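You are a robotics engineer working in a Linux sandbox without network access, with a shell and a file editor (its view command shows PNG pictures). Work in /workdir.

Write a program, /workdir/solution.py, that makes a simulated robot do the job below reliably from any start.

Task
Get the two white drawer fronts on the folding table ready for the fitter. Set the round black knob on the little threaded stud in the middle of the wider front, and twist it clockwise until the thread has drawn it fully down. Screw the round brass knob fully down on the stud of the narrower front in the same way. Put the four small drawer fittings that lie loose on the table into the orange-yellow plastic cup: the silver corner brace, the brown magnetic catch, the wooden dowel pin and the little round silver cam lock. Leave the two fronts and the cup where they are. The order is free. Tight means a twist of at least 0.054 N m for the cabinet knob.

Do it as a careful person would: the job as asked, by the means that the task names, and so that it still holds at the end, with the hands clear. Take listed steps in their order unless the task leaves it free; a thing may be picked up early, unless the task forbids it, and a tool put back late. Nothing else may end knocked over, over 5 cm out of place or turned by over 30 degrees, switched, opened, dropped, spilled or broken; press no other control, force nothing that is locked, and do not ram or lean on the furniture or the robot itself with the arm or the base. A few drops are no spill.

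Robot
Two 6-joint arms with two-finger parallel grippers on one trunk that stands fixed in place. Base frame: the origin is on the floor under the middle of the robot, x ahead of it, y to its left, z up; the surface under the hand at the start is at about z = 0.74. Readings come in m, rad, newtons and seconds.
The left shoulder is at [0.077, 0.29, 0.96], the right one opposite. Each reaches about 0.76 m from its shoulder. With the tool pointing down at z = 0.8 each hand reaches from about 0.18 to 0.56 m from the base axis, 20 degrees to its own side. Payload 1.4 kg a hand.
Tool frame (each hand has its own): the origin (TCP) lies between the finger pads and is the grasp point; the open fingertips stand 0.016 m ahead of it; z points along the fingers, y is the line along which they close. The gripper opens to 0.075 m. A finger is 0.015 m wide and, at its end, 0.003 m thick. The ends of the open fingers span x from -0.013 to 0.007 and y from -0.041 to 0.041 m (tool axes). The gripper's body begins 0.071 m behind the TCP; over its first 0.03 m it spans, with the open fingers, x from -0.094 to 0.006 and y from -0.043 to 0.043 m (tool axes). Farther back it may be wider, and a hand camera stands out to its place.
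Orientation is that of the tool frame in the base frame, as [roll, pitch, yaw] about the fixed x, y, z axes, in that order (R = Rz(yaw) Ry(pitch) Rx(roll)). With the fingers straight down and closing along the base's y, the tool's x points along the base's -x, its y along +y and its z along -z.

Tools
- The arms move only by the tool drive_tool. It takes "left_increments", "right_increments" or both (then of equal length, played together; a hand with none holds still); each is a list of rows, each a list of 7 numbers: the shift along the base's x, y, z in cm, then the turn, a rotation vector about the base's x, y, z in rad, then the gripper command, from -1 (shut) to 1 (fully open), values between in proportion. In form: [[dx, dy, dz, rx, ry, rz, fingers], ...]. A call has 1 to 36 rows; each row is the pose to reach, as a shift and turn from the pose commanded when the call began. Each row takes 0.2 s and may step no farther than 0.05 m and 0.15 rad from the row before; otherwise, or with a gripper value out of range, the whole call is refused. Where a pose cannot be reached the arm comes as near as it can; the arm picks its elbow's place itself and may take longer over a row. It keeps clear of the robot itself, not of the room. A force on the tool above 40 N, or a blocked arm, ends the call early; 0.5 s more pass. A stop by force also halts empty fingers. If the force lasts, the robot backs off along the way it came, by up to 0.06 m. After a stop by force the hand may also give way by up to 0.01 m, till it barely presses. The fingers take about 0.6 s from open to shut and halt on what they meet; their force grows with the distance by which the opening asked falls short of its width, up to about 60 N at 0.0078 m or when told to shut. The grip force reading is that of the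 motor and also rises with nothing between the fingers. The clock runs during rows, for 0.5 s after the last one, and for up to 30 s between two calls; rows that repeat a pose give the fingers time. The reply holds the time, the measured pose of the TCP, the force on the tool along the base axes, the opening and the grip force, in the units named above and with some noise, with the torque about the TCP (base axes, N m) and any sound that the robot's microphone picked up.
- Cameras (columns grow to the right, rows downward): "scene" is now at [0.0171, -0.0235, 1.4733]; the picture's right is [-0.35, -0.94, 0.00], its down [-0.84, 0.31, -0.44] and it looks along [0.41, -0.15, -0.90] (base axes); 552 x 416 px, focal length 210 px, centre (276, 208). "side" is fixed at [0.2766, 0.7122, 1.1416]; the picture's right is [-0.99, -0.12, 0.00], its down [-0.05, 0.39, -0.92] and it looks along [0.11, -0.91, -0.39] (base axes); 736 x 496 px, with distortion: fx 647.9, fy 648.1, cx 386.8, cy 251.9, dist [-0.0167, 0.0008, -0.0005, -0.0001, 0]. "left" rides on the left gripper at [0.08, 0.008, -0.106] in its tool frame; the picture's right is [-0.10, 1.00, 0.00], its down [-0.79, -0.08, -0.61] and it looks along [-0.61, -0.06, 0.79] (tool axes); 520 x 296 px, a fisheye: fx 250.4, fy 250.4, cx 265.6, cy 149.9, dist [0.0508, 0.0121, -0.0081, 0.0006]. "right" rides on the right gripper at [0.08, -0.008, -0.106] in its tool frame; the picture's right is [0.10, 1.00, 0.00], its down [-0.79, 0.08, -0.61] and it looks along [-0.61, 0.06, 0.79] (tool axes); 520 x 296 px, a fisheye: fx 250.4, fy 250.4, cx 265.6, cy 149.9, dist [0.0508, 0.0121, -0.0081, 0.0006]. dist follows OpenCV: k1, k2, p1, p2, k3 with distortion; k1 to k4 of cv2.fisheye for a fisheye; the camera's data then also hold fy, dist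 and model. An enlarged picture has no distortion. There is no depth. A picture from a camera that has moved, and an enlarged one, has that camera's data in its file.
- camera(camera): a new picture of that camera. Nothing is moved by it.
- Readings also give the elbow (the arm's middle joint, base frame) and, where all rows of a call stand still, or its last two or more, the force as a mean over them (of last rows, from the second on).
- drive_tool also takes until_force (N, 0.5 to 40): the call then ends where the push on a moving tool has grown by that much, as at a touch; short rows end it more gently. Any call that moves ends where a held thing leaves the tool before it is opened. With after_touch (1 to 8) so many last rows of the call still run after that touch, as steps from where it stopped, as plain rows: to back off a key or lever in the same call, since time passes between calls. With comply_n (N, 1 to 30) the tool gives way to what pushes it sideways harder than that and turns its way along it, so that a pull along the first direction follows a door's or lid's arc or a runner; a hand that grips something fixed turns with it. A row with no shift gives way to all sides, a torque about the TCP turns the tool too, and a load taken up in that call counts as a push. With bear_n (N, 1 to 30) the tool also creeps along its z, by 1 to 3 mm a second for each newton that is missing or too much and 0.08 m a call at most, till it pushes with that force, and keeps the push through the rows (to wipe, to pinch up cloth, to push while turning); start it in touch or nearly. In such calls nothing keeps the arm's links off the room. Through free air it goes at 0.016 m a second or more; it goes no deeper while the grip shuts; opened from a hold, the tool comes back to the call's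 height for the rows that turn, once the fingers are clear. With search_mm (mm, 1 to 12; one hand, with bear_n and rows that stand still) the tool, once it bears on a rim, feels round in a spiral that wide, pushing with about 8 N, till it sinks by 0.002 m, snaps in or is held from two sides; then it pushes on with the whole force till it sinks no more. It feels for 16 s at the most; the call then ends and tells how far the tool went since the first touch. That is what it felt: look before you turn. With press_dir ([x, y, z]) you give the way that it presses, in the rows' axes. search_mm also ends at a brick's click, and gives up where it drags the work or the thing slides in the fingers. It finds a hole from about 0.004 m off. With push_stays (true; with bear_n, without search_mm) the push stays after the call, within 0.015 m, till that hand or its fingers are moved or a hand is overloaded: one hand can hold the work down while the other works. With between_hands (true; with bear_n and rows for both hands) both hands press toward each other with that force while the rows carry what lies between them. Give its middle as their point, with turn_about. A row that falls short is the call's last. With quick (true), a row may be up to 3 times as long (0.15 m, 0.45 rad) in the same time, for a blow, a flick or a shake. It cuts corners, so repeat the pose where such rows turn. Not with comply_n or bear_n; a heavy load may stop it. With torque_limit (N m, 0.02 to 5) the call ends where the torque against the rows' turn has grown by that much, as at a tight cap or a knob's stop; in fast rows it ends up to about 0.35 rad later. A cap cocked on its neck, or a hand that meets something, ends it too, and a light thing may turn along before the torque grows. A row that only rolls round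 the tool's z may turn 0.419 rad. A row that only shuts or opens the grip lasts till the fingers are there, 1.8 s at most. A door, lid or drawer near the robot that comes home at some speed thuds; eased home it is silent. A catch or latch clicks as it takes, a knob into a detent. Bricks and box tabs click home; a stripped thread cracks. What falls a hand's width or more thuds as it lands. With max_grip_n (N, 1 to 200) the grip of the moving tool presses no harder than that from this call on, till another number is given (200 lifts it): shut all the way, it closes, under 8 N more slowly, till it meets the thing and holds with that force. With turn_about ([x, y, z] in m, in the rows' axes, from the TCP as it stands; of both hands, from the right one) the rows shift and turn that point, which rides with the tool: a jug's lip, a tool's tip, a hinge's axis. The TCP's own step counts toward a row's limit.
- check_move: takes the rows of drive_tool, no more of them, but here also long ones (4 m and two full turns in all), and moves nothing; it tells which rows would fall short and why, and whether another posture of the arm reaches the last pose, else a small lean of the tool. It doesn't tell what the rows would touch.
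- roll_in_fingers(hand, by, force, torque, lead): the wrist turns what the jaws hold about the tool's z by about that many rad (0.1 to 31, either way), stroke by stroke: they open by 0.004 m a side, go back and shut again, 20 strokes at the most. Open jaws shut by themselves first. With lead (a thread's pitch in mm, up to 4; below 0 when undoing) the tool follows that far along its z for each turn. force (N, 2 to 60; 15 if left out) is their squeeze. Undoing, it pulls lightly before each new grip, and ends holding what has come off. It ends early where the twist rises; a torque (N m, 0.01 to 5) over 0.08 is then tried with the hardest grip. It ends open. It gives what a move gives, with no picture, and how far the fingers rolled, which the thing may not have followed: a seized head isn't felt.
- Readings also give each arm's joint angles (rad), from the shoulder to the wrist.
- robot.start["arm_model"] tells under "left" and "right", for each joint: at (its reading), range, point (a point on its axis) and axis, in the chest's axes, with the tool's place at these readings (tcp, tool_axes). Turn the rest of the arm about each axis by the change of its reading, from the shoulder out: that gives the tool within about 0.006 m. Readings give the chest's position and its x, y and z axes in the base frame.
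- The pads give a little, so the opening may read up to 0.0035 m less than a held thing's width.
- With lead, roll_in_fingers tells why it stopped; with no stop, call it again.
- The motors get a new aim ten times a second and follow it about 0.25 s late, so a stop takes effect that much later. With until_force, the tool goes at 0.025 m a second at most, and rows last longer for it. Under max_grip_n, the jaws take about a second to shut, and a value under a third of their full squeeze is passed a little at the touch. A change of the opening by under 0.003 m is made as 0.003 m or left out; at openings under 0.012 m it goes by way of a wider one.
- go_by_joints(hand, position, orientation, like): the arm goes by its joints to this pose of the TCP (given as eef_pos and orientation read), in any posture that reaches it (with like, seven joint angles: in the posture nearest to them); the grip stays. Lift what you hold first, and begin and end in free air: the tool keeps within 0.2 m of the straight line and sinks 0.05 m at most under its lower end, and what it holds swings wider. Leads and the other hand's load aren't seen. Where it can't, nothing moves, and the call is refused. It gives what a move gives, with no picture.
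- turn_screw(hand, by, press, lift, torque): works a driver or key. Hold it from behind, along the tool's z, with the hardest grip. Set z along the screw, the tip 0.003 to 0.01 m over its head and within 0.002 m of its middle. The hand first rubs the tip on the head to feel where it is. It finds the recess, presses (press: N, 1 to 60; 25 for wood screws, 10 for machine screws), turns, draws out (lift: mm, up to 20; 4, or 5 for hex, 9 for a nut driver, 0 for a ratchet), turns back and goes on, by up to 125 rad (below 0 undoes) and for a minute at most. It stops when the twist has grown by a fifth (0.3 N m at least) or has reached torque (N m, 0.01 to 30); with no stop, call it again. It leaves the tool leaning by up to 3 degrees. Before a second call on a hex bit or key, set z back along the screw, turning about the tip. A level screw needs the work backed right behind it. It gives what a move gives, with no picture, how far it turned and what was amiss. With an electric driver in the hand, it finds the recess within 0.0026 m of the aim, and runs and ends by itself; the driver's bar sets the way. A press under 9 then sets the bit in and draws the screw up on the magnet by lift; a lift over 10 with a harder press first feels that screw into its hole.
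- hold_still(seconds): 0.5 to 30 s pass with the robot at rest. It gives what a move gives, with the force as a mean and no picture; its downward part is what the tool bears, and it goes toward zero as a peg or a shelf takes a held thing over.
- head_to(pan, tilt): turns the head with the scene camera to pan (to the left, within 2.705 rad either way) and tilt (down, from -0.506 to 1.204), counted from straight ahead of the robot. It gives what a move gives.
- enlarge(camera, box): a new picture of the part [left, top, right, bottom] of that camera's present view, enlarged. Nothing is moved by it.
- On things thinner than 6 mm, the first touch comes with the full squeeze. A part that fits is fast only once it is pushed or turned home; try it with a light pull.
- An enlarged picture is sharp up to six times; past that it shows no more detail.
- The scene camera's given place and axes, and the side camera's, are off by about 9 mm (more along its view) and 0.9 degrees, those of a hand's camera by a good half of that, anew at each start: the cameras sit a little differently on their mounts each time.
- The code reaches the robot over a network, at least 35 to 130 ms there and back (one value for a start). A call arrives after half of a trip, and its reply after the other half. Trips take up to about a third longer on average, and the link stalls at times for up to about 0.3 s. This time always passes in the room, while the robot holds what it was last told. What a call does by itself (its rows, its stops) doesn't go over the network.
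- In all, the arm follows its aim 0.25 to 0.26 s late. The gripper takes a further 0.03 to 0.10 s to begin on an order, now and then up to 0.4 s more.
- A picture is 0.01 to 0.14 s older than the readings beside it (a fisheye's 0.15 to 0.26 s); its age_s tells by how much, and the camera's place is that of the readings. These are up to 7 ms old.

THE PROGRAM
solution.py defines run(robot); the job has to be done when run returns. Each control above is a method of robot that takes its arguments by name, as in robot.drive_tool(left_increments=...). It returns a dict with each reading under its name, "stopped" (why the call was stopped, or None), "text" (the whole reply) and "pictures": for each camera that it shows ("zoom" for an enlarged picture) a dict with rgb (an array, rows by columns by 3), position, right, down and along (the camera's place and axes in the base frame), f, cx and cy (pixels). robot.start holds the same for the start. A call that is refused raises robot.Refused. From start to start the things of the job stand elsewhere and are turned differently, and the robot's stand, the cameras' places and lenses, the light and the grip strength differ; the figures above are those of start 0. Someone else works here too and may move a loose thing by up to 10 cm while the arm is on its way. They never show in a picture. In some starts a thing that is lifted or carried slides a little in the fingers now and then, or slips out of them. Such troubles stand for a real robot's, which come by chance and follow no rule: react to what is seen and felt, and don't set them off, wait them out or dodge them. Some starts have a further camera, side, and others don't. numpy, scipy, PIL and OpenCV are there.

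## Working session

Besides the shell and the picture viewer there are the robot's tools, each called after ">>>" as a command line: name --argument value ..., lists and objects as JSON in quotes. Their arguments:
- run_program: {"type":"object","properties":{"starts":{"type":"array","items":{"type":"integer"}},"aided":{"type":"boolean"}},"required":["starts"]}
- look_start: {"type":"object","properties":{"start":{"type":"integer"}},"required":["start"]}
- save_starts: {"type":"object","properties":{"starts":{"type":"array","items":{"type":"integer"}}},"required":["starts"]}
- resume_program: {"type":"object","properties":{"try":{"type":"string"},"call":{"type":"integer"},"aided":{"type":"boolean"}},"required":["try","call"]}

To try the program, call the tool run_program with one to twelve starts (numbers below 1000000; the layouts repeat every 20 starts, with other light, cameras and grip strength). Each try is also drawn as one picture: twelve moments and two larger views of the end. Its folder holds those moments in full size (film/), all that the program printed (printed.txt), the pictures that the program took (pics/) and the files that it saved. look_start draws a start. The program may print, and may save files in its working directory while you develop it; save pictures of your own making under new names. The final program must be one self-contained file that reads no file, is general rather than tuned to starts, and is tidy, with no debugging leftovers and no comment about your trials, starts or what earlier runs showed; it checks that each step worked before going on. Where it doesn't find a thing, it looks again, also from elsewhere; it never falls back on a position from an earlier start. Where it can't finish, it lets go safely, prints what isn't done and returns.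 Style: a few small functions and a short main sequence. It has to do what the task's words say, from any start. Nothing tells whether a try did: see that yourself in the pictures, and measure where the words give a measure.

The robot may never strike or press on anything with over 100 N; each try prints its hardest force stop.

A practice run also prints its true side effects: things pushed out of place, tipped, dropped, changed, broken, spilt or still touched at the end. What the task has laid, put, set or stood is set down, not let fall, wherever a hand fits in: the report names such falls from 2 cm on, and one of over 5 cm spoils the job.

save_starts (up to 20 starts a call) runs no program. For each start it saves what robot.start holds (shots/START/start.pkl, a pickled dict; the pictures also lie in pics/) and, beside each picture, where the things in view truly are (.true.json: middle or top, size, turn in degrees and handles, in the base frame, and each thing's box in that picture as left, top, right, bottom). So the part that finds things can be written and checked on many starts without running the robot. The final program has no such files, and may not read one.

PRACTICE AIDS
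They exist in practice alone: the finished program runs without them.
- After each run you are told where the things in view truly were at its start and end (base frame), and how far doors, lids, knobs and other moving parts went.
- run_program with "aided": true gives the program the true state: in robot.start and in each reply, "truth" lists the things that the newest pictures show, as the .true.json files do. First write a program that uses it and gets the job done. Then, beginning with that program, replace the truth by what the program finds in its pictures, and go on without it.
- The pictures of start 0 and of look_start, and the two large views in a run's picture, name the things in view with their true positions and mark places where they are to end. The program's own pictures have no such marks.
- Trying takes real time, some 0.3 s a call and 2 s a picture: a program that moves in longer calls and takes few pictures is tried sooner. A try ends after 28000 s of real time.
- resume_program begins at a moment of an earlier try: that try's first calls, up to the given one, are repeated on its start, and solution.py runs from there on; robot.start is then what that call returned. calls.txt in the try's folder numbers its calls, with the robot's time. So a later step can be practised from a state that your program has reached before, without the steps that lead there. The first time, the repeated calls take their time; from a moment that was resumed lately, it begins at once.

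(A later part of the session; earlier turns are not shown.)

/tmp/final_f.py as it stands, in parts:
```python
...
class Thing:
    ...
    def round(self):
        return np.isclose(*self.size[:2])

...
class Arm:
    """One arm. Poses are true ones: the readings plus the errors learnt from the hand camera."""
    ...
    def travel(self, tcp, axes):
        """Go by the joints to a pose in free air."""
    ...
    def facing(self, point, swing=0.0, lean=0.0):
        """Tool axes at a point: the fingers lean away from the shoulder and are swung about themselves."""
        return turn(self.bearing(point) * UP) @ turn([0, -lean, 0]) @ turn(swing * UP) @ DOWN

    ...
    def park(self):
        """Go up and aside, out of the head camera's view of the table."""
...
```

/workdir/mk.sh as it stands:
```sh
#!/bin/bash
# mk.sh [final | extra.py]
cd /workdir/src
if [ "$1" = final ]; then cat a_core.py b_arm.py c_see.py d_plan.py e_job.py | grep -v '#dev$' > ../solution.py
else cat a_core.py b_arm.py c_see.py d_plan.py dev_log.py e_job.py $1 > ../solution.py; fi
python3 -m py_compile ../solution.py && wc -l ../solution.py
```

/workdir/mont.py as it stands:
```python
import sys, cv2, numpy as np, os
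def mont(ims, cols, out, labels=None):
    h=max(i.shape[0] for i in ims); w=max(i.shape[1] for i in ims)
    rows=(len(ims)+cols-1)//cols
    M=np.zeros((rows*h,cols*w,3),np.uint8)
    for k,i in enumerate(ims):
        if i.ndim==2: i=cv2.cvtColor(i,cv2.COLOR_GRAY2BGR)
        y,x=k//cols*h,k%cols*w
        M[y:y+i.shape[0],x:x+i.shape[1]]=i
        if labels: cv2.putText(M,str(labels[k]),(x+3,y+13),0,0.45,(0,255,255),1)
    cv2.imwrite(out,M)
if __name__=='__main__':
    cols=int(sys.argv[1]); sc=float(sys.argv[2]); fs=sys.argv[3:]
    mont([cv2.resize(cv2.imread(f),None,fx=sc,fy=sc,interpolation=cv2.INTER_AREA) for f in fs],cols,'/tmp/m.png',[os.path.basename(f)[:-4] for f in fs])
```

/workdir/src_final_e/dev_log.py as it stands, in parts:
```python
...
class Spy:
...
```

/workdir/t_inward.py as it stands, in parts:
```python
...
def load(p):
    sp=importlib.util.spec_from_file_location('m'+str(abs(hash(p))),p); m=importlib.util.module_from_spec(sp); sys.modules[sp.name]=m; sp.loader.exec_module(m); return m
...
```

>>> run_program --starts '[616,617,618,619,620,621,622,623,624,625,626,627]'

```text
start 616: the program ran to its end; ended at 842 s after 454 calls; force stops 0; side effects: none; picture: runs/064_start616/film.png
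truly, at the start (base frame, m): deep drawer front middle [0.36, -0.26, 0.749], turned 90.0 degrees; small drawer front middle [0.35, 0.04, 0.749], turned 90.0 degrees; corner brace middle [0.49, -0.3, 0.746], turned 0.0 degrees; parts cup middle [0.51, -0.11, 0.77], turned 0.0 degrees; magnetic catch middle [0.49, -0.23, 0.746], turned 0.0 degrees; dowel pin middle [0.48, 0.01, 0.745], turned 0.0 degrees; cam lock middle [0.48, 0.08, 0.746], turned 0.0 degrees; cabinet knob middle [0.22, -0.02, 0.754], turned 0.0 degrees; cabinet knob middle [0.22, -0.2, 0.754], turned 0.0 degrees; claw hammer middle [0.57, -0.516, 0.754], turned 12.0 degrees
truly, at the end (base frame, m): deep drawer front middle [0.361, -0.258, 0.749], turned 88.0 degrees; small drawer front middle [0.358, 0.043, 0.749], turned 85.0 degrees; corner brace middle [0.498, -0.122, 0.757], turned 37.0 degrees; parts cup middle [0.51, -0.11, 0.77], turned 0.0 degrees; magnetic catch middle [0.509, -0.089, 0.75], turned 6.0 degrees; dowel pin middle [0.512, -0.116, 0.749], turned -42.0 degrees; cam lock middle [0.525, -0.127, 0.76], turned -20.0 degrees; cabinet knob middle [0.361, -0.258, 0.774], turned 60.0 degrees; claw hammer middle [0.57, -0.516, 0.754], turned 12.0 degrees; sash brush middle [0.441, -0.8, 0.748], turned 0.0 degrees
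truly, parts that move: heat pump remote power button slides from 0 (shut) to 3 (open) mm: -0 at the start, -0 to -0 on the way, -0 at the end; heat pump remote cooler button slides from 0 (shut) to 3 (open) mm: -0 at the start, -0 to -0 on the way, -0 at the end
Done.

start 617: the program ran to its end; ended at 858 s after 467 calls; force stops 0; side effects: dowel pin was let fall 2 cm into its place; picture: runs/064_start617/film.png
truly, at the start (base frame, m): deep drawer front middle [0.46, -0.21, 0.749], turned 90.0 degrees; small drawer front middle [0.45, 0.09, 0.749], turned 90.0 degrees; corner brace middle [0.59, -0.25, 0.746], turned 0.0 degrees; parts cup middle [0.61, -0.06, 0.77], turned 0.0 degrees; magnetic catch middle [0.59, -0.18, 0.746], turned 0.0 degrees; dowel pin middle [0.58, 0.06, 0.745], turned 0.0 degrees; cam lock middle [0.58, 0.13, 0.746], turned 0.0 degrees; cabinet knob middle [0.32, -0.15, 0.754], turned 0.0 degrees; cabinet knob middle [0.32, 0.03, 0.754], turned 0.0 degrees
truly, at the end (base frame, m): deep drawer front middle [0.462, -0.209, 0.749], turned 89.0 degrees; small drawer front middle [0.455, 0.091, 0.749], turned 87.0 degrees; corner brace middle [0.627, -0.054, 0.763], turned 40.0 degrees; parts cup middle [0.611, -0.059, 0.77], turned 0.0 degrees; magnetic catch middle [0.607, -0.05, 0.75], turned 9.0 degrees; dowel pin middle [0.607, -0.081, 0.748], turned -25.0 degrees; cam lock middle [0.629, -0.069, 0.75], turned -31.0 degrees; cabinet knob middle [0.462, -0.209, 0.774], turned 86.0 degrees
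truly, parts that move: heat pump remote power button slides from 0 (shut) to 3 (open) mm: -0 at the start, -0 to -0 on the way, -0 at the end; heat pump remote warmer button slides from 0 (shut) to 3 (open) mm: -0 at the start, -0 to -0 on the way, -0 at the end; heat pump remote cooler button slides from 0 (shut) to 3 (open) mm: -0 at the start, -0 to -0 on the way, -0 at the end; left nail slides from 0 (shut) to 26 (open) mm: 0 at the start, 0 to 0 on the way, 0 at the end
Done.

start 618: the program ran to its end; ended at 1032 s after 511 calls; force stops 0; side effects: none; picture: runs/064_start618/film.png
truly, at the start (base frame, m): deep drawer front middle [0.41, -0.16, 0.749], turned 90.0 degrees; small drawer front middle [0.4, 0.14, 0.749], turned 90.0 degrees; corner brace middle [0.54, -0.2, 0.746], turned 0.0 degrees; parts cup middle [0.56, -0.01, 0.77], turned 0.0 degrees; magnetic catch middle [0.54, -0.13, 0.746], turned 0.0 degrees; dowel pin middle [0.53, 0.11, 0.745], turned 0.0 degrees; cam lock middle [0.53, 0.18, 0.746], turned 0.0 degrees; cabinet knob middle [0.27, -0.1, 0.754], turned 0.0 degrees; cabinet knob middle [0.27, 0.08, 0.754], turned 0.0 degrees
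truly, at the end (base frame, m): deep drawer front middle [0.408, -0.159, 0.749], turned 88.0 degrees; small drawer front middle [0.401, 0.14, 0.749], turned 85.0 degrees; corner brace middle [0.569, -0.004, 0.763], turned 34.0 degrees; parts cup middle [0.56, -0.011, 0.77], turned 0.0 degrees; magnetic catch middle [0.563, -0.009, 0.75], turned 32.0 degrees; dowel pin middle [0.558, -0.029, 0.764], turned -127.0 degrees; cam lock middle [0.578, -0.022, 0.75], turned -17.0 degrees; cabinet knob middle [0.401, 0.14, 0.774], turned 119.0 degrees; cabinet knob middle [0.408, -0.159, 0.774], turned 79.0 degrees; sash brush middle [0.491, -0.7, 0.748], turned 0.0 degrees
truly, parts that move: heat pump remote power button slides from 0 (shut) to 3 (open) mm: -0 at the start, -0 to -0 on the way, -0 at the end; heat pump remote warmer button slides from 0 (shut) to 3 (open) mm: -0 at the start, -0 to -0 on the way, -0 at the end; heat pump remote cooler button slides from 0 (shut) to 3 (open) mm: -0 at the start, -0 to -0 on the way, -0 at the end; left nail slides from 0 (shut) to 26 (open) mm: 0 at the start, 0 to 0 on the way, 0 at the end
dowel: the dowel is not where it was
dowel: the fingertips do not get down beside it
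Done.

start 619: the program ran to its end; ended at 1491 s after 599 calls; force stops 0; side effects: front knob1 tipped; front knob1 is still touched; picture: runs/064_start619/film.png
truly, at the start (base frame, m): deep drawer front middle [0.36, -0.26, 0.749], turned 90.0 degrees; small drawer front middle [0.35, 0.04, 0.749], turned 90.0 degrees; corner brace middle [0.49, -0.3, 0.746], turned 0.0 degrees; parts cup middle [0.51, -0.11, 0.77], turned 0.0 degrees; magnetic catch middle [0.49, -0.23, 0.746], turned 0.0 degrees; dowel pin middle [0.48, 0.01, 0.745], turned 0.0 degrees; cam lock middle [0.48, 0.08, 0.746], turned 0.0 degrees; cabinet knob middle [0.22, -0.02, 0.754], turned 0.0 degrees; cabinet knob middle [0.22, -0.2, 0.754], turned 0.0 degrees
truly, at the end (base frame, m): deep drawer front middle [0.36, -0.26, 0.749], turned 90.0 degrees; small drawer front middle [0.351, 0.043, 0.749], turned 87.0 degrees; corner brace middle [0.5, -0.119, 0.761], turned 70.0 degrees; parts cup middle [0.511, -0.112, 0.77], turned 0.0 degrees; magnetic catch middle [0.508, -0.094, 0.75], turned 31.0 degrees; dowel pin middle [0.522, -0.125, 0.749], turned -43.0 degrees; cam lock middle [0.517, -0.116, 0.76], turned -13.0 degrees; claw hammer middle [0.57, -0.516, 0.754], turned 12.0 degrees; oak tread sample middle [0.6, 0.28, 0.75], turned 3.0 degrees; sash brush middle [0.441, -0.8, 0.748], turned 0.0 degrees
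truly, parts that move: heat pump remote power button slides from 0 (shut) to 3 (open) mm: -0 at the start, -0 to -0 on the way, -0 at the end
black knob: stopped in row 7 (right hand): the held thing left the tool; the commanded pose is now the measured one
black knob: it is not where it was
black knob: it is not where it was
black knob: it is not where it was
black knob: it is not where it was
Not done: black knob.

start 620: the program ran to its end; ended at 1052 s after 531 calls; force stops 0; side effects: none; picture: runs/064_start620/film.png
truly, at the start (base frame, m): deep drawer front middle [0.41, -0.16, 0.749], turned 90.0 degrees; small drawer front middle [0.4, 0.14, 0.749], turned 90.0 degrees; corner brace middle [0.54, -0.2, 0.746], turned 0.0 degrees; parts cup middle [0.56, -0.01, 0.77], turned 0.0 degrees; magnetic catch middle [0.54, -0.13, 0.746], turned 0.0 degrees; dowel pin middle [0.53, 0.11, 0.745], turned 0.0 degrees; cam lock middle [0.53, 0.18, 0.746], turned 0.0 degrees; cabinet knob middle [0.27, -0.1, 0.754], turned 0.0 degrees; cabinet knob middle [0.27, 0.08, 0.754], turned 0.0 degrees
truly, at the end (base frame, m): deep drawer front middle [0.409, -0.159, 0.749], turned 87.0 degrees; small drawer front middle [0.399, 0.14, 0.749], turned 85.0 degrees; corner brace middle [0.563, 0.009, 0.755], turned 17.0 degrees; parts cup middle [0.558, -0.001, 0.77], turned 1.0 degrees; magnetic catch middle [0.56, 0.01, 0.768], turned -56.0 degrees; dowel pin middle [0.562, -0.011, 0.749], turned -16.0 degrees; cam lock middle [0.57, -0.026, 0.751], turned -35.0 degrees; cabinet knob middle [0.409, -0.159, 0.774], turned 79.0 degrees; sash brush middle [0.491, -0.7, 0.748], turned 0.0 degrees; cabinet knob middle [0.399, 0.14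, 0.774], turned 119.0 degrees; claw hammer middle [0.62, -0.416, 0.754], turned 12.0 degrees
truly, parts that move: left nail slides from 0 (shut) to 26 (open) mm: 0 at the start, 0 to 0 on the way, 0 at the end; middle nail slides from 0 (shut) to 26 (open) mm: 0 at the start, 0 to 0 on the way, 0 at the end; heat pump remote power button slides from 0 (shut) to 3 (open) mm: -0 at the start, -0 to -0 on the way, -0 at the end
catch: the catch is not where it was
catch: the catch is not where it was
Done.

start 621: the program ran to its end; ended at 803 s after 434 calls; force stops 0; side effects: none; picture: runs/064_start621/film.png
truly, at the start (base frame, m): deep drawer front middle [0.46, -0.11, 0.749], turned 90.0 degrees; small drawer front middle [0.45, 0.19, 0.749], turned 90.0 degrees; corner brace middle [0.59, -0.15, 0.746], turned 0.0 degrees; parts cup middle [0.61, 0.04, 0.77], turned 0.0 degrees; magnetic catch middle [0.59, -0.08, 0.746], turned 0.0 degrees; dowel pin middle [0.58, 0.16, 0.745], turned 0.0 degrees; cam lock middle [0.58, 0.23, 0.746], turned 0.0 degrees; cabinet knob middle [0.32, 0.13, 0.754], turned 0.0 degrees; cabinet knob middle [0.32, -0.05, 0.754], turned 0.0 degrees; sash brush middle [0.541, -0.65, 0.748], turned 0.0 degrees
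truly, at the end (base frame, m): deep drawer front middle [0.459, -0.108, 0.749], turned 86.0 degrees; small drawer front middle [0.451, 0.193, 0.749], turned 86.0 degrees; corner brace middle [0.624, 0.051, 0.763], turned 40.0 degrees; parts cup middle [0.611, 0.041, 0.77], turned 0.0 degrees; magnetic catch middle [0.61, 0.053, 0.75], turned 61.0 degrees; dowel pin middle [0.616, 0.023, 0.749], turned -1.0 degrees; cam lock middle [0.638, 0.047, 0.75], turned -136.0 degrees; cabinet knob middle [0.451, 0.193, 0.774], turned 115.0 degrees; sash brush middle [0.541, -0.65, 0.748], turned 0.0 degrees
truly, parts that move: left nail slides from 0 (shut) to 26 (open) mm: 0 at the start, 0 to 0 on the way, 0 at the end; heat pump remote power button slides from 0 (shut) to 3 (open) mm: -0 at the start, -0 to -0 on the way, -0 at the end; heat pump remote warmer button slides from 0 (shut) to 3 (open) mm: -0 at the start, -0 to -0 on the way, -0 at the end; heat pump remote cooler button slides from 0 (shut) to 3 (open) mm: -0 at the start, -0 to -0 on the way, -0 at the end
Done.

start 622: the program ran to its end; ended at 780 s after 413 calls; force stops 0; side effects: none; picture: runs/064_start622/film.png
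truly, at the start (base frame, m): deep drawer front middle [0.41, -0.16, 0.749], turned 90.0 degrees; small drawer front middle [0.4, 0.14, 0.749], turned 90.0 degrees; corner brace middle [0.54, -0.2, 0.746], turned 0.0 degrees; parts cup middle [0.56, -0.01, 0.77], turned 0.0 degrees; magnetic catch middle [0.54, -0.13, 0.746], turned 0.0 degrees; dowel pin middle [0.53, 0.11, 0.745], turned 0.0 degrees; cam lock middle [0.53, 0.18, 0.746], turned 0.0 degrees; cabinet knob middle [0.27, -0.1, 0.754], turned 0.0 degrees; cabinet knob middle [0.27, 0.08, 0.754], turned 0.0 degrees
truly, at the end (base frame, m): deep drawer front middle [0.411, -0.155, 0.749], turned 88.0 degrees; small drawer front middle [0.415, 0.147, 0.749], turned 85.0 degrees; corner brace middle [0.573, 0.004, 0.763], turned 35.0 degrees; parts cup middle [0.56, -0.01, 0.77], turned 0.0 degrees; magnetic catch middle [0.556, -0.007, 0.75], turned 40.0 degrees; dowel pin middle [0.546, -0.033, 0.749], turned -29.0 degrees; cam lock middle [0.577, -0.024, 0.752], turned -43.0 degrees; cabinet knob middle [0.411, -0.155, 0.774], turned 78.0 degrees; sash brush middle [0.491, -0.7, 0.748], turned 0.0 degrees; cabinet knob middle [0.415, 0.147, 0.774], turned 119.0 degrees; claw hammer middle [0.62, -0.416, 0.754], turned 12.0 degrees
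truly, parts that move: heat pump remote power button slides from 0 (shut) to 3 (open) mm: -0 at the start, -0 to -0 on the way, -0 at the end; left nail slides from 0 (shut) to 26 (open) mm: 0 at the start, 0 to 0 on the way, 0 at the end
Done.

start 623: the program ran to its end; ended at 789 s after 416 calls; force stops 0; side effects: none; picture: runs/064_start623/film.png
truly, at the start (base frame, m): deep drawer front middle [0.41, -0.16, 0.749], turned 90.0 degrees; small drawer front middle [0.4, 0.14, 0.749], turned 90.0 degrees; corner brace middle [0.54, -0.2, 0.746], turned 0.0 degrees; parts cup middle [0.56, -0.01, 0.77], turned 0.0 degrees; magnetic catch middle [0.54, -0.13, 0.746], turned 0.0 degrees; dowel pin middle [0.53, 0.11, 0.745], turned 0.0 degrees; cam lock middle [0.53, 0.18, 0.746], turned 0.0 degrees; cabinet knob middle [0.27, -0.1, 0.754], turned 0.0 degrees; cabinet knob middle [0.27, 0.08, 0.754], turned 0.0 degrees
truly, at the end (base frame, m): deep drawer front middle [0.408, -0.159, 0.749], turned 84.0 degrees; small drawer front middle [0.399, 0.141, 0.749], turned 85.0 degrees; corner brace middle [0.564, 0.002, 0.763], turned 13.0 degrees; parts cup middle [0.56, -0.01, 0.77], turned 0.0 degrees; magnetic catch middle [0.57, 0.0, 0.75], turned 29.0 degrees; dowel pin middle [0.547, -0.03, 0.749], turned -41.0 degrees; cam lock middle [0.579, -0.026, 0.75], turned -7.0 degrees; cabinet knob middle [0.408, -0.159, 0.774], turned 74.0 degrees; cabinet knob middle [0.399, 0.141, 0.774], turned 120.0 degrees; sash brush middle [0.491, -0.7, 0.748], turned 0.0 degrees; claw hammer middle [0.62, -0.416, 0.754], turned 12.0 degrees
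truly, parts that move: heat pump remote power button slides from 0 (shut) to 3 (open) mm: -0 at the start, -0 to -0 on the way, -0 at the end; left nail slides from 0 (shut) to 26 (open) mm: 0 at the start, 0 to 0 on the way, 0 at the end
Done.

start 624: the program ran to its end; ended at 909 s after 465 calls; force stops 0; side effects: none; picture: runs/064_start624/film.png
truly, at the start (base frame, m): deep drawer front middle [0.46, -0.26, 0.749], turned 90.0 degrees; small drawer front middle [0.45, 0.04, 0.749], turned 90.0 degrees; corner brace middle [0.59, -0.3, 0.746], turned 0.0 degrees; parts cup middle [0.61, -0.11, 0.77], turned 0.0 degrees; magnetic catch middle [0.59, -0.23, 0.746], turned 0.0 degrees; dowel pin middle [0.58, 0.01, 0.745], turned 0.0 degrees; cam lock middle [0.58, 0.08, 0.746], turned 0.0 degrees; cabinet knob middle [0.32, -0.02, 0.754], turned 0.0 degrees; cabinet knob middle [0.32, -0.2, 0.754], turned 0.0 degrees
truly, at the end (base frame, m): deep drawer front middle [0.461, -0.258, 0.749], turned 89.0 degrees; small drawer front middle [0.451, 0.049, 0.749], turned 85.0 degrees; corner brace middle [0.628, -0.099, 0.777], turned 2.0 degrees; parts cup middle [0.612, -0.111, 0.77], turned -1.0 degrees; magnetic catch middle [0.622, -0.098, 0.764], turned 21.0 degrees; dowel pin middle [0.609, -0.113, 0.749], turned -39.0 degrees; cam lock middle [0.639, -0.098, 0.751], turned 91.0 degrees; cabinet knob middle [0.461, -0.258, 0.774], turned 86.0 degrees
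truly, parts that move: left nail slides from 0 (shut) to 26 (open) mm: 0 at the start, 0 to 0 on the way, 0 at the end; middle nail slides from 0 (shut) to 26 (open) mm: 0 at the start, 0 to 0 on the way, 0 at the end; heat pump remote power button slides from 0 (shut) to 3 (open) mm: -0 at the start, -0 to -0 on the way, -0 at the end; right nail slides from 0 (shut) to 26 (open) mm: 0 at the start, 0 to 0 on the way, 0 at the end; heat pump remote warmer button slides from 0 (shut) to 3 (open) mm: -0 at the start, -0 to -0 on the way, -0 at the end; heat pump remote cooler button slides from 0 (shut) to 3 (open) mm: -0 at the start, -0 to -0 on the way, -0 at the end
dowel: the dowel is not where it was
Done.

start 625: the program ran to its end; ended at 879 s after 457 calls; force stops 0; side effects: none; picture: runs/064_start625/film.png
truly, at the start (base frame, m): deep drawer front middle [0.41, -0.16, 0.749], turned 90.0 degrees; small drawer front middle [0.4, 0.14, 0.749], turned 90.0 degrees; corner brace middle [0.54, -0.2, 0.746], turned 0.0 degrees; parts cup middle [0.56, -0.01, 0.77], turned 0.0 degrees; magnetic catch middle [0.54, -0.13, 0.746], turned 0.0 degrees; dowel pin middle [0.53, 0.11, 0.745], turned 0.0 degrees; cam lock middle [0.53, 0.18, 0.746], turned 0.0 degrees; cabinet knob middle [0.27, -0.1, 0.754], turned 0.0 degrees; cabinet knob middle [0.27, 0.08, 0.754], turned 0.0 degrees
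truly, at the end (base frame, m): deep drawer front middle [0.408, -0.159, 0.749], turned 88.0 degrees; small drawer front middle [0.397, 0.14, 0.749], turned 86.0 degrees; corner brace middle [0.571, -0.009, 0.754], turned 15.0 degrees; parts cup middle [0.56, -0.01, 0.77], turned 0.0 degrees; magnetic catch middle [0.557, 0.007, 0.75], turned 16.0 degrees; dowel pin middle [0.562, -0.037, 0.749], turned 3.0 degrees; cam lock middle [0.587, -0.023, 0.751], turned -38.0 degrees; cabinet knob middle [0.397, 0.14, 0.774], turned 121.0 degrees; cabinet knob middle [0.408, -0.159, 0.774], turned 79.0 degrees; sash brush middle [0.491, -0.7, 0.748], turned 0.0 degrees; claw hammer middle [0.62, -0.416, 0.754], turned 12.0 degrees
truly, parts that move: heat pump remote power button slides from 0 (shut) to 3 (open) mm: -0 at the start, -0 to -0 on the way, -0 at the end; left nail slides from 0 (shut) to 26 (open) mm: 0 at the start, 0 to 0 on the way, 0 at the end
cam lock: the cam lock is not where it was
Done.

start 626: the program ran to its end; ended at 794 s after 412 calls; force stops 0; side effects: none; picture: runs/064_start626/film.png
truly, at the start (base frame, m): deep drawer front middle [0.41, -0.16, 0.749], turned 90.0 degrees; small drawer front middle [0.4, 0.14, 0.749], turned 90.0 degrees; corner brace middle [0.54, -0.2, 0.746], turned 0.0 degrees; parts cup middle [0.56, -0.01, 0.77], turned 0.0 degrees; magnetic catch middle [0.54, -0.13, 0.746], turned 0.0 degrees; dowel pin middle [0.53, 0.11, 0.745], turned 0.0 degrees; cam lock middle [0.53, 0.18, 0.746], turned 0.0 degrees; cabinet knob middle [0.27, -0.1, 0.754], turned 0.0 degrees; cabinet knob middle [0.27, 0.08, 0.754], turned 0.0 degrees
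truly, at the end (base frame, m): deep drawer front middle [0.407, -0.157, 0.749], turned 87.0 degrees; small drawer front middle [0.4, 0.143, 0.749], turned 88.0 degrees; corner brace middle [0.574, -0.006, 0.759], turned -7.0 degrees; parts cup middle [0.56, -0.01, 0.77], turned 0.0 degrees; magnetic catch middle [0.556, 0.006, 0.752], turned 30.0 degrees; dowel pin middle [0.57, -0.024, 0.749], turned -32.0 degrees; cam lock middle [0.58, -0.031, 0.76], turned -19.0 degrees; cabinet knob middle [0.407, -0.157, 0.774], turned 78.0 degrees; cabinet knob middle [0.4, 0.143, 0.774], turned 122.0 degrees; sash brush middle [0.491, -0.7, 0.748], turned 0.0 degrees
truly, parts that move: left nail slides from 0 (shut) to 26 (open) mm: 0 at the start, 0 to 0 on the way, 0 at the end; middle nail slides from 0 (shut) to 26 (open) mm: 0 at the start, 0 to 0 on the way, 0 at the end; heat pump remote power button slides from 0 (shut) to 3 (open) mm: -0 at the start, -0 to -0 on the way, -0 at the end; heat pump remote warmer button slides from 0 (shut) to 3 (open) mm: -0 at the start, -0 to -0 on the way, -0 at the end; heat pump remote cooler button slides from 0 (shut) to 3 (open) mm: -0 at the start, -0 to -0 on the way, -0 at the end
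Done.

start 627: the program ran to its end; ended at 1083 s after 574 calls; force stops 0; side effects: none; picture: runs/064_start627/film.png
truly, at the start (base frame, m): deep drawer front middle [0.41, -0.26, 0.749], turned 90.0 degrees; small drawer front middle [0.4, 0.04, 0.749], turned 90.0 degrees; corner brace middle [0.54, -0.3, 0.746], turned 0.0 degrees; parts cup middle [0.56, -0.11, 0.77], turned 0.0 degrees; magnetic catch middle [0.54, -0.23, 0.746], turned 0.0 degrees; dowel pin middle [0.53, 0.01, 0.745], turned 0.0 degrees; cam lock middle [0.53, 0.08, 0.746], turned 0.0 degrees; cabinet knob middle [0.27, -0.2, 0.754], turned 0.0 degrees; cabinet knob middle [0.27, -0.02, 0.754], turned 0.0 degrees
truly, at the end (base frame, m): deep drawer front middle [0.41, -0.259, 0.749], turned 86.0 degrees; small drawer front middle [0.397, 0.041, 0.749], turned 88.0 degrees; corner brace middle [0.559, -0.111, 0.762], turned 19.0 degrees; parts cup middle [0.561, -0.111, 0.77], turned 0.0 degrees; magnetic catch middle [0.563, -0.099, 0.75], turned 10.0 degrees; dowel pin middle [0.561, -0.114, 0.749], turned 13.0 degrees; cam lock middle [0.577, -0.134, 0.752], turned 82.0 degrees; cabinet knob middle [0.41, -0.259, 0.774], turned -121.0 degrees
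truly, parts that move: heat pump remote power button slides from 0 (shut) to 3 (open) mm: -0 at the start, -0 to -0 on the way, -0 at the end; heat pump remote warmer button slides from 0 (shut) to 3 (open) mm: -0 at the start, -0 to -0 on the way, -0 at the end; heat pump remote cooler button slides from 0 (shut) to 3 (open) mm: -0 at the start, -0 to -0 on the way, -0 at the end
brace: the brace is not where it was
Done.
```

```bash
cd /workdir; ls runs/064_start619 runs/064_start619/film; cat runs/064_start619/printed.txt; wc -l runs/064_start619/calls.txt; ls runs/064_start619/pics/*.png | wc -l; cmp solution.py /tmp/final_f.py && echo same
```

```text
runs/064_start619:
calls.txt
film
film.png
pics
printed.txt
solution.py

runs/064_start619/film:
00_0s.png
01_63s.png
02_101s.png
03_159s.png
04_230s.png
05_322s.png
06_467s.png
07_676s.png
08_887s.png
09_1096s.png
10_1287s.png
11_1491s.png
black knob: stopped in row 7 (right hand): the held thing left the tool; the commanded pose is now the measured one
black knob: it is not where it was
black knob: it is not where it was
black knob: it is not where it was
black knob: it is not where it was
Not done: black knob.
599 runs/064_start619/calls.txt
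156
same
```

View /workdir/runs/064_start619/film.png

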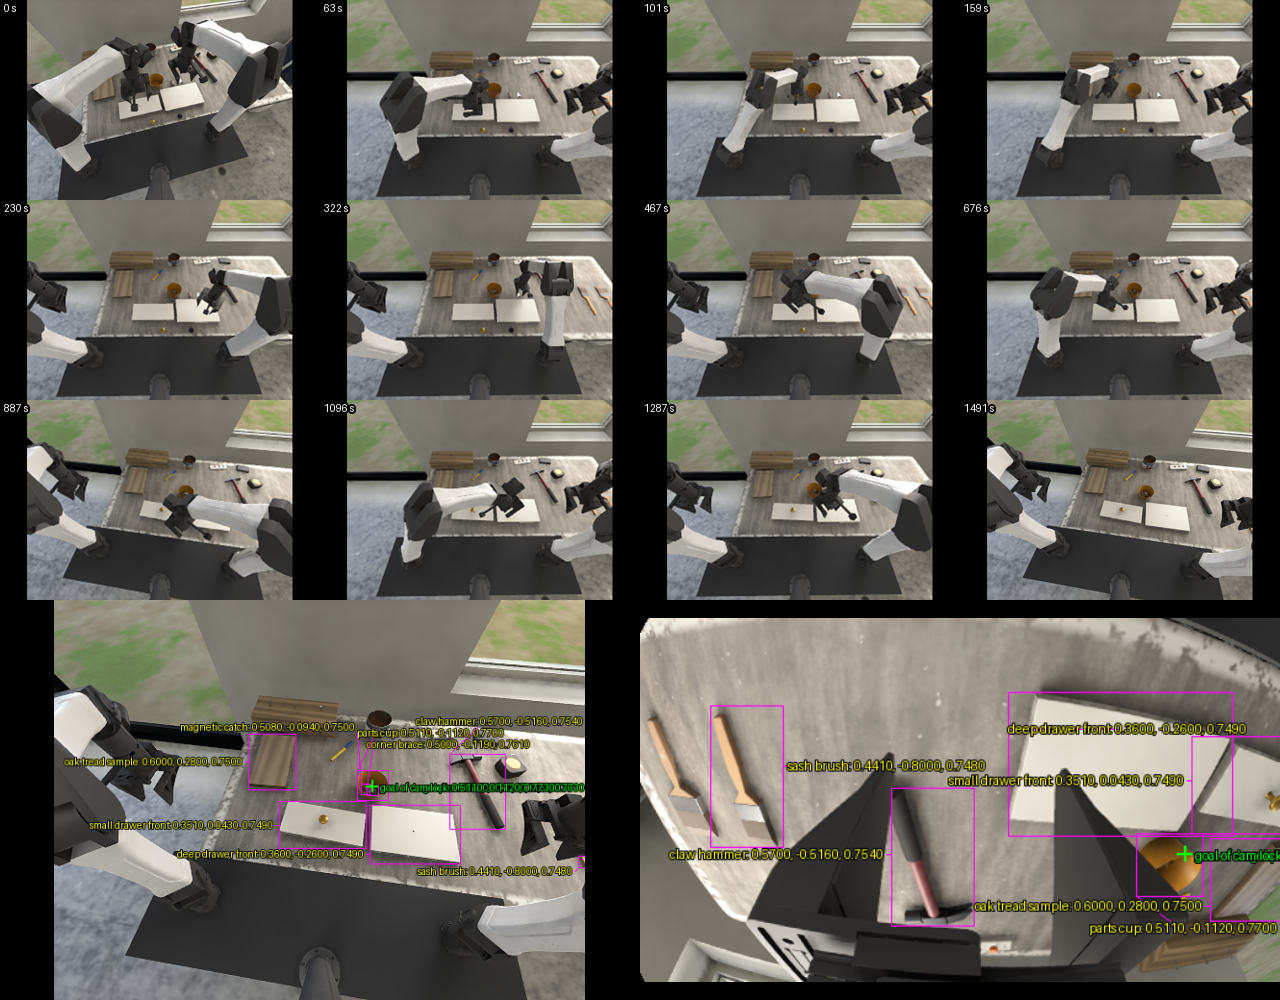

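```bash
cd /workdir; python3 - <<'E'
from PIL import Image
import glob
fs=sorted(glob.glob('runs/064_start619/film/*.png'))
print([Image.open(f).size for f in fs])
E
python3 mont.py 2 1.2 runs/064_start619/film/06_467s.png runs/064_start619/film/08_887s.png runs/064_start619/film/10_1287s.png runs/064_start619/film/11_1491s.png; awk '$2>380 && $2<520' runs/064_start619/calls.txt | tr '\n' ';'
```

```text
[(640, 400), (640, 400), (640, 400), (640, 400), (640, 400), (640, 400), (640, 400), (640, 400), (640, 400), (640, 400), (640, 400), (640, 400)]
204 381.7 s drive_tool;205 382.8 s hold_still;206 382.9 s enlarge;207 384.6 s drive_tool;208 386.8 s drive_tool;209 389.0 s drive_tool;210 391.2 s drive_tool;211 392.3 s hold_still;212 392.4 s enlarge;213 394.9 s drive_tool;214 396.9 s drive_tool;215 398.4 s drive_tool;216 399.8 s drive_tool;217 403.2 s drive_tool;218 404.3 s head_to;219 404.6 s enlarge;220 409.8 s enlarge;221 409.9 s enlarge;222 410.0 s enlarge;223 410.1 s enlarge;224 441.7 s drive_tool;225 444.8 s drive_tool;226 445.9 s hold_still;227 445.9 s enlarge;228 448.4 s drive_tool;229 449.5 s hold_still;230 449.6 s enlarge;231 454.0 s drive_tool;232 455.1 s hold_still;233 455.2 s enlarge;234 458.3 s drive_tool;235 459.4 s hold_still;236 459.5 s enlarge;237 461.9 s drive_tool;238 463.0 s hold_still;239 463.1 s enlarge;240 466.6 s drive_tool;241 467.7 s hold_still;242 467.8 s enlarge;243 470.4 s drive_tool;244 471.5 s hold_still;245 471.6 s enlarge;246 485.3 s drive_tool;247 486.7 s drive_tool;248 491.1 s drive_tool;249 492.2 s hold_still;250 492.3 s enlarge;251 494.8 s drive_tool;252 495.9 s hold_still;253 496.0 s enlarge;254 500.4 s drive_tool;255 501.5 s hold_still;256 501.6 s enlarge;257 504.6 s drive_tool;258 505.7 s hold_still;259 505.8 s enlarge;260 508.2 s drive_tool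;261 509.3 s hold_still;262 509.4 s enlarge;263 512.4 s drive_tool;264 513.5 s hold_still;265 513.6 s enlarge;266 516.3 s drive_tool;267 517.4 s hold_still;268 517.5 s enlarge;
```

View /tmp/m.png

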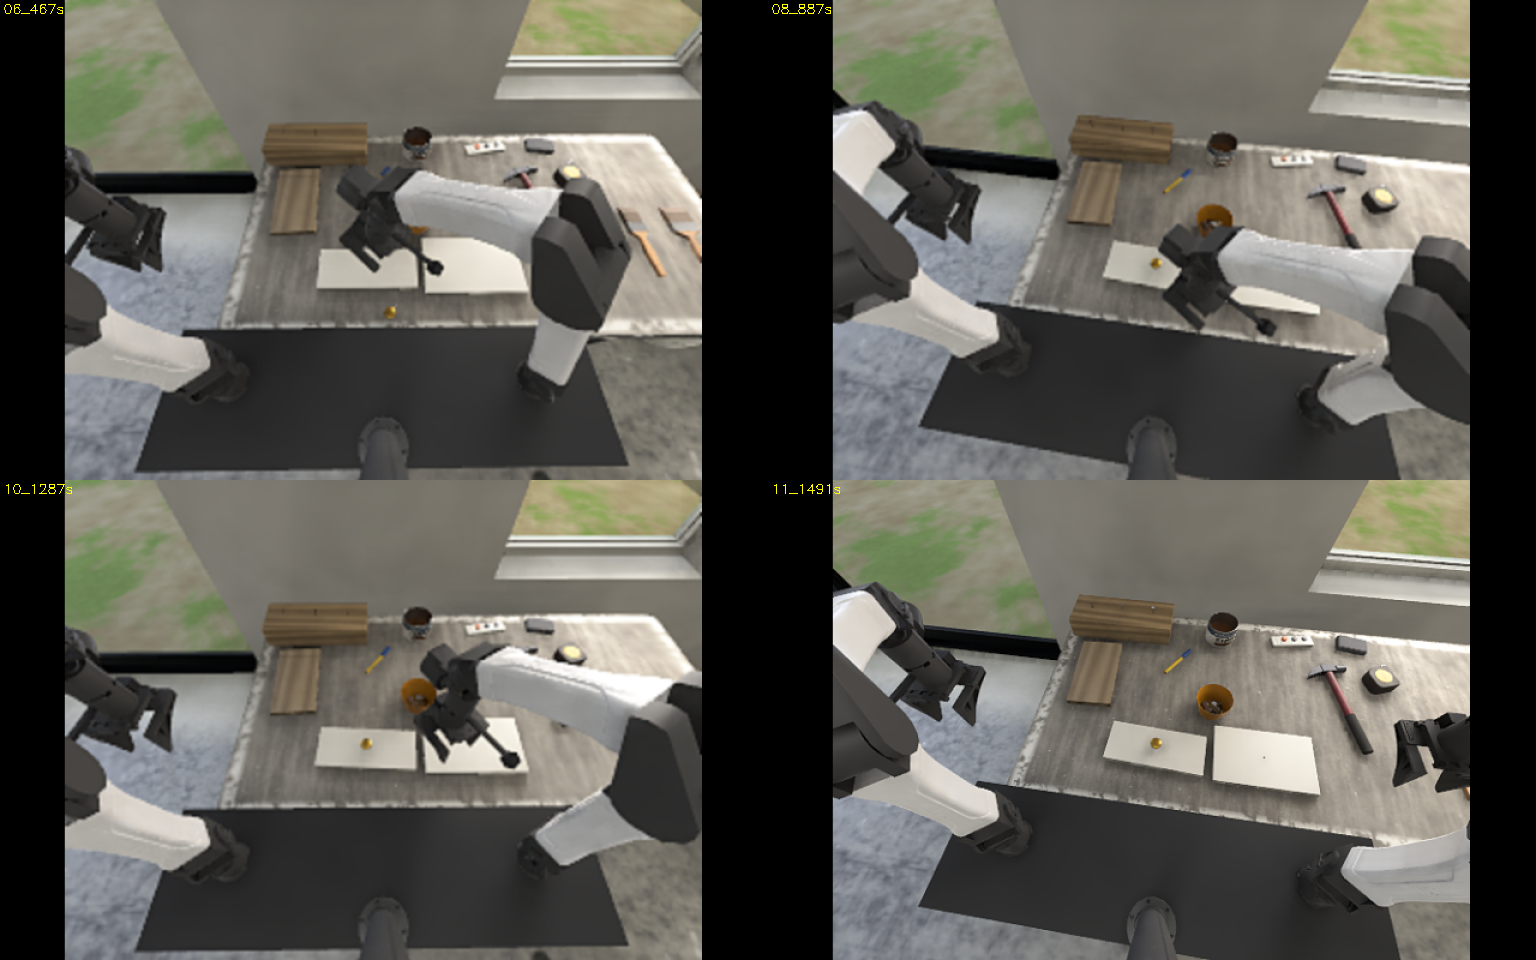

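```bash
cd /workdir; python3 - <<'E'
import glob,json,re
calls=[l.split() for l in open('runs/064_start619/calls.txt')]
en=[c for c in calls if c[-1]=='enlarge']
ps=sorted(glob.glob('runs/064_start619/pics/*_zoom.png'))
print(len(en),len(ps))
for c,p in zip(en,ps):
    if 195<int(c[0])<250:
        j=json.load(open(p[:-3]+'json')); print(c[0],p,[round(x,3) for x in j['position']])
E
```

```text
152 152
203 runs/064_start619/pics/238_zoom.png [0.163, -0.261, 0.955]
206 runs/064_start619/pics/241_zoom.png [0.161, -0.264, 0.9]
212 runs/064_start619/pics/247_zoom.png [0.163, -0.261, 0.876]
219 runs/064_start619/pics/255_zoom.png [0.027, 0.0, 1.478]
220 runs/064_start619/pics/256_zoom.png [0.027, 0.0, 1.478]
221 runs/064_start619/pics/257_zoom.png [0.027, 0.0, 1.478]
222 runs/064_start619/pics/258_zoom.png [0.027, 0.0, 1.478]
223 runs/064_start619/pics/259_zoom.png [0.027, 0.0, 1.478]
227 runs/064_start619/pics/264_zoom.png [0.223, -0.307, 1.002]
230 runs/064_start619/pics/267_zoom.png [0.268, -0.33, 0.974]
233 runs/064_start619/pics/270_zoom.png [0.263, -0.214, 0.972]
236 runs/064_start619/pics/273_zoom.png [0.238, -0.273, 0.966]
239 runs/064_start619/pics/276_zoom.png [0.203, -0.279, 0.979]
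242 runs/064_start619/pics/280_zoom.png [0.235, -0.089, 0.991]
245 runs/064_start619/pics/283_zoom.png [0.204, -0.209, 1.018]
```

```bash
cd /workdir; P=runs/064_start619/pics; python3 mont.py 3 1 $P/238_zoom.png $P/247_zoom.png $P/255_zoom.png $P/258_zoom.png $P/259_zoom.png $P/283_zoom.png
```

```text
(no output)
```

View /tmp/m.png

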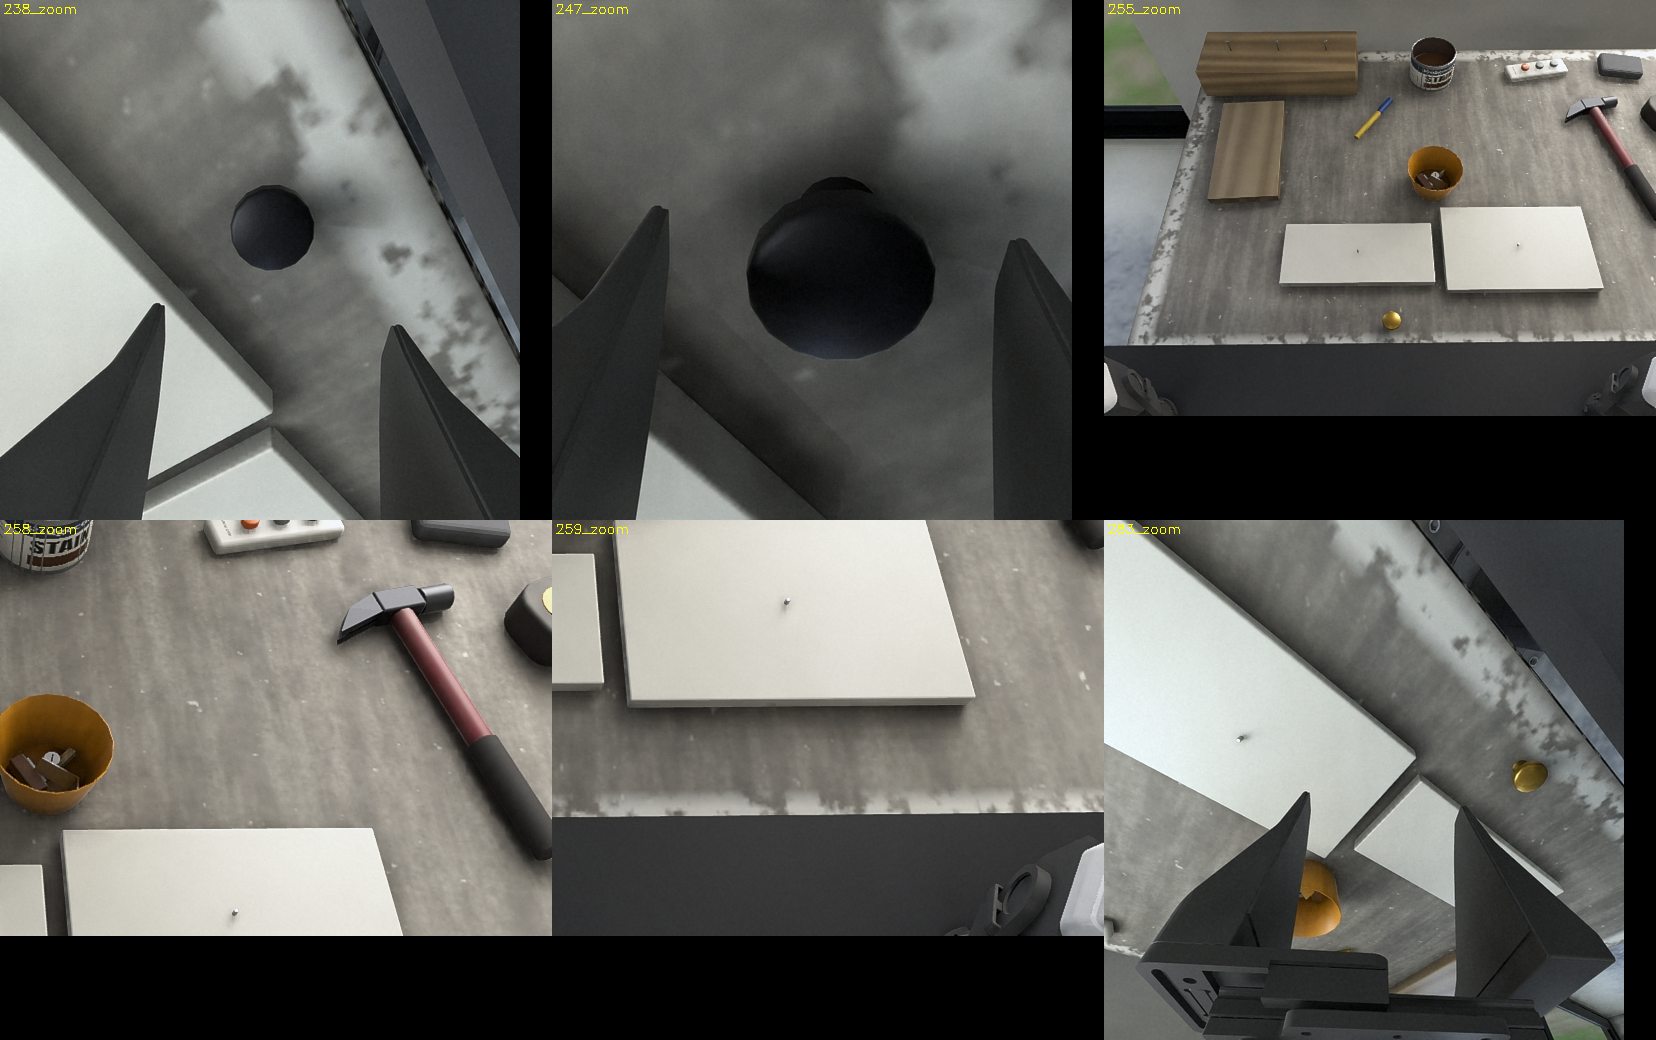

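```bash
cd /workdir; cat src/dev_peek.py; cat src/dev_log.py | head -80; grep -n "STAND" src/[a-e]_*.py
```

```text
def run(robot):
    robot=Spy(robot)
    def show(tag):
        o=robot.hold_still(seconds=0.5); robot.enlarge(camera='right',box=WIDE_BOX)
        print(tag,[(t['centre'],t['yaw'],t['tilt'],t['foot_top_z']) for t in robot.seen if 'knob' in t['name'] and t['centre'][0]>.4],o['right_eef_pos'],o['right_force'],o['right_width'])
    show('now')
    for i in range(4):
        robot.drive_tool(right_increments=[[0,0,-0.3,0,0,0,-1]]*3); show('down')
    w=robot.start['right_width']+0.016
    robot.drive_tool(right_increments=[[0,0,0,0,0,0,2*w/0.075-1]]*3); show('opened')
    robot.hold_still(seconds=1); show('later')

import pickle, time
np.set_printoptions(suppress=True,linewidth=200,precision=4)
_F=open('dev.txt','w')
def log(*a): print(*a,file=_F,flush=True)
def mm(v): return (np.asarray(v)*1000).round(1)
def dg(v): return np.degrees(v).round(1)
class Spy:
    def __init__(s,r):
        s.r=r; s.start=r.start; s.Refused=r.Refused; s.truth={}; s.n=0; s.note(r.start)
    def note(s,o):
        s.seen=o.get('truth') or []
        for t in s.seen: s.truth[t['name']]=t
    def __getattr__(s,k):
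        def f(**kw):
            o=getattr(s.r,k)(**kw); s.n+=1; s.note(o)
            if o.get('stopped'): log('   #',s.n,k,'STOP',o['stopped'][:110])
            extra={a:b for a,b in o.items() if not a.startswith(('left','right','chest','head')) and a not in('stopped','text','time','truth','pictures','taken') and k!='enlarge' and not a.startswith('stopped')}
            if extra: log('   #',s.n,k,extra)
            return o
        return f
def tell(robot,near,tag=''):
    log(tag,'#',robot.n,[(t['name'][:6],t['centre'],t['yaw'],t['tilt'],t['foot_top_z'][0]) for t in robot.seen if norm(np.array(t['centre'][:2])-near[:2])<0.04])
def state(arm,tag):
    p,R=arm.pose(); log(tag,'#',arm.robot.n,'t',arm.reading['time'],'tcp',mm(p),'z',dg(R[:2,2]),'j6',arm.read('joint angles')[6],'F',arm.read('force'),'T',arm.read('wrist_torque'),'w',arm.read('width'),arm.read('gripper_force'))
DATA=[]
def keep(tag,v,robot,**more):
    if tag=='calib': return
    DATA.append(dict(tag=tag,n=robot.n,png=cv2.imencode('.jpg',v.rgb.astype(np.uint8),[cv2.IMWRITE_JPEG_QUALITY,97,cv2.IMWRITE_JPEG_SAMPLING_FACTOR,cv2.IMWRITE_JPEG_SAMPLING_FACTOR_444])[1],free=cv2.imencode('.png',(v.free>0).astype(np.uint8))[1],f=v.f,centre=v.centre,place=v.place,axes=v.axes,truth=robot.seen,known=dict(robot.truth),meta=getattr(v,'meta',None),**more))
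def dump(robot):
    pickle.dump(DATA,open('data.pkl','wb')); pickle.dump({k:v for k,v in robot.start.items() if k!='pictures'},open('start.pkl','wb'))
src/d_plan.py:3:STAND = Thing("stand", TABLE * UP)         # the plate that carries the arms; they keep room for an open hand from it
src/d_plan.py:85:               STAND.distance(grasp.tcp + hand_points(FULL_OPENING) @ grasp.axes.T).min() - 0.004)
src/d_plan.py:91:    return min(thing.distance(line).min() for thing in (STAND, *things))
src/e_job.py:187:        hemmed_in = job.failures[name] and STAND.outside(knob.place) < 0.075
```

```bash
cd /workdir; ls runs/064_start619/pics | grep -v zoom | head; cat > src/dev_edge.py <<'E'


def run(robot):
    robot=Spy(robot)
    arm=Arm(robot,'right')
    for p,sw,lean in (([0.30,-0.25,0.90],0,-0.3),([0.30,-0.25,0.88],1.6,0),([0.30,-0.25,0.88],-1.8,0),([0.33,-0.15,0.86],-2.0,0)):
        try:
            p=np.array(p); arm.travel(p,arm.facing(p,sw,lean)); robot.camera(camera='right')
            print(p,sw,[(t['name'],t['centre'],t['tilt']) for t in robot.seen if 'knob' in t['name']])
        except Exception as e: print('exc',e)
    if 'side' in robot.start['pictures'] or True:
        try:
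            arm.park(); robot.camera(camera='side'); print('side',[(t['name'],t['centre'],t['tilt']) for t in robot.seen if 'knob' in t['name']])
        except Exception as e: print('exc',e)
E
./mk.sh dev_edge.py
```

```text
000_left.json
000_left.png
000_right.json
000_right.png
000_scene.json
000_scene.png
000_side.json
000_side.png
1572 ../solution.py
```

>>> resume_program --try "064_start619" --call 217 --aided true

```text
start 619: the program ran to its end; ended at 425 s after 10 calls; force stops 0; side effects: front knob1 tipped; front knob1 is still touched; picture: runs/065_start619/film.png
truly, at the start (base frame, m): deep drawer front middle [0.36, -0.26, 0.749], turned 90.0 degrees; small drawer front middle [0.35, 0.04, 0.749], turned 90.0 degrees; corner brace middle [0.49, -0.3, 0.746], turned 0.0 degrees; parts cup middle [0.51, -0.11, 0.77], turned 0.0 degrees; magnetic catch middle [0.49, -0.23, 0.746], turned 0.0 degrees; dowel pin middle [0.48, 0.01, 0.745], turned 0.0 degrees; cam lock middle [0.48, 0.08, 0.746], turned 0.0 degrees; cabinet knob middle [0.22, -0.02, 0.754], turned 0.0 degrees; cabinet knob middle [0.22, -0.2, 0.754], turned 0.0 degrees
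truly, at the end (base frame, m): deep drawer front middle [0.36, -0.26, 0.749], turned 90.0 degrees; small drawer front middle [0.35, 0.04, 0.749], turned 90.0 degrees; corner brace middle [0.5, -0.119, 0.761], turned 70.0 degrees; parts cup middle [0.511, -0.112, 0.77], turned 0.0 degrees; magnetic catch middle [0.508, -0.094, 0.75], turned 31.0 degrees; dowel pin middle [0.522, -0.125, 0.749], turned -43.0 degrees; cam lock middle [0.517, -0.116, 0.76], turned -13.0 degrees; claw hammer middle [0.57, -0.516, 0.754], turned 12.0 degrees; oak tread sample middle [0.6, 0.28, 0.75], turned 3.0 degrees
[ 0.3  -0.25  0.9 ] 0 [('cabinet knob', [0.22, -0.02, 0.754], 0)]
[ 0.3  -0.25  0.88] 1.6 [('cabinet knob', [0.22, -0.02, 0.754], 0)]
[ 0.3  -0.25  0.88] -1.8 [('cabinet knob', [0.22, -0.02, 0.754], 0)]
[ 0.33 -0.15  0.86] -2.0 [('cabinet knob', [0.22, -0.02, 0.754], 0)]
side []
```

```bash
cd /workdir; cp /tmp/final_f.py solution.py; ls runs/065_start619/pics/*.png; python3 mont.py 3 1.2 $(ls runs/065_start619/pics/*.png | tail -5)
```

```text
runs/065_start619/pics/256_right.png
runs/065_start619/pics/258_right.png
runs/065_start619/pics/260_right.png
runs/065_start619/pics/262_right.png
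runs/065_start619/pics/265_side.png
```

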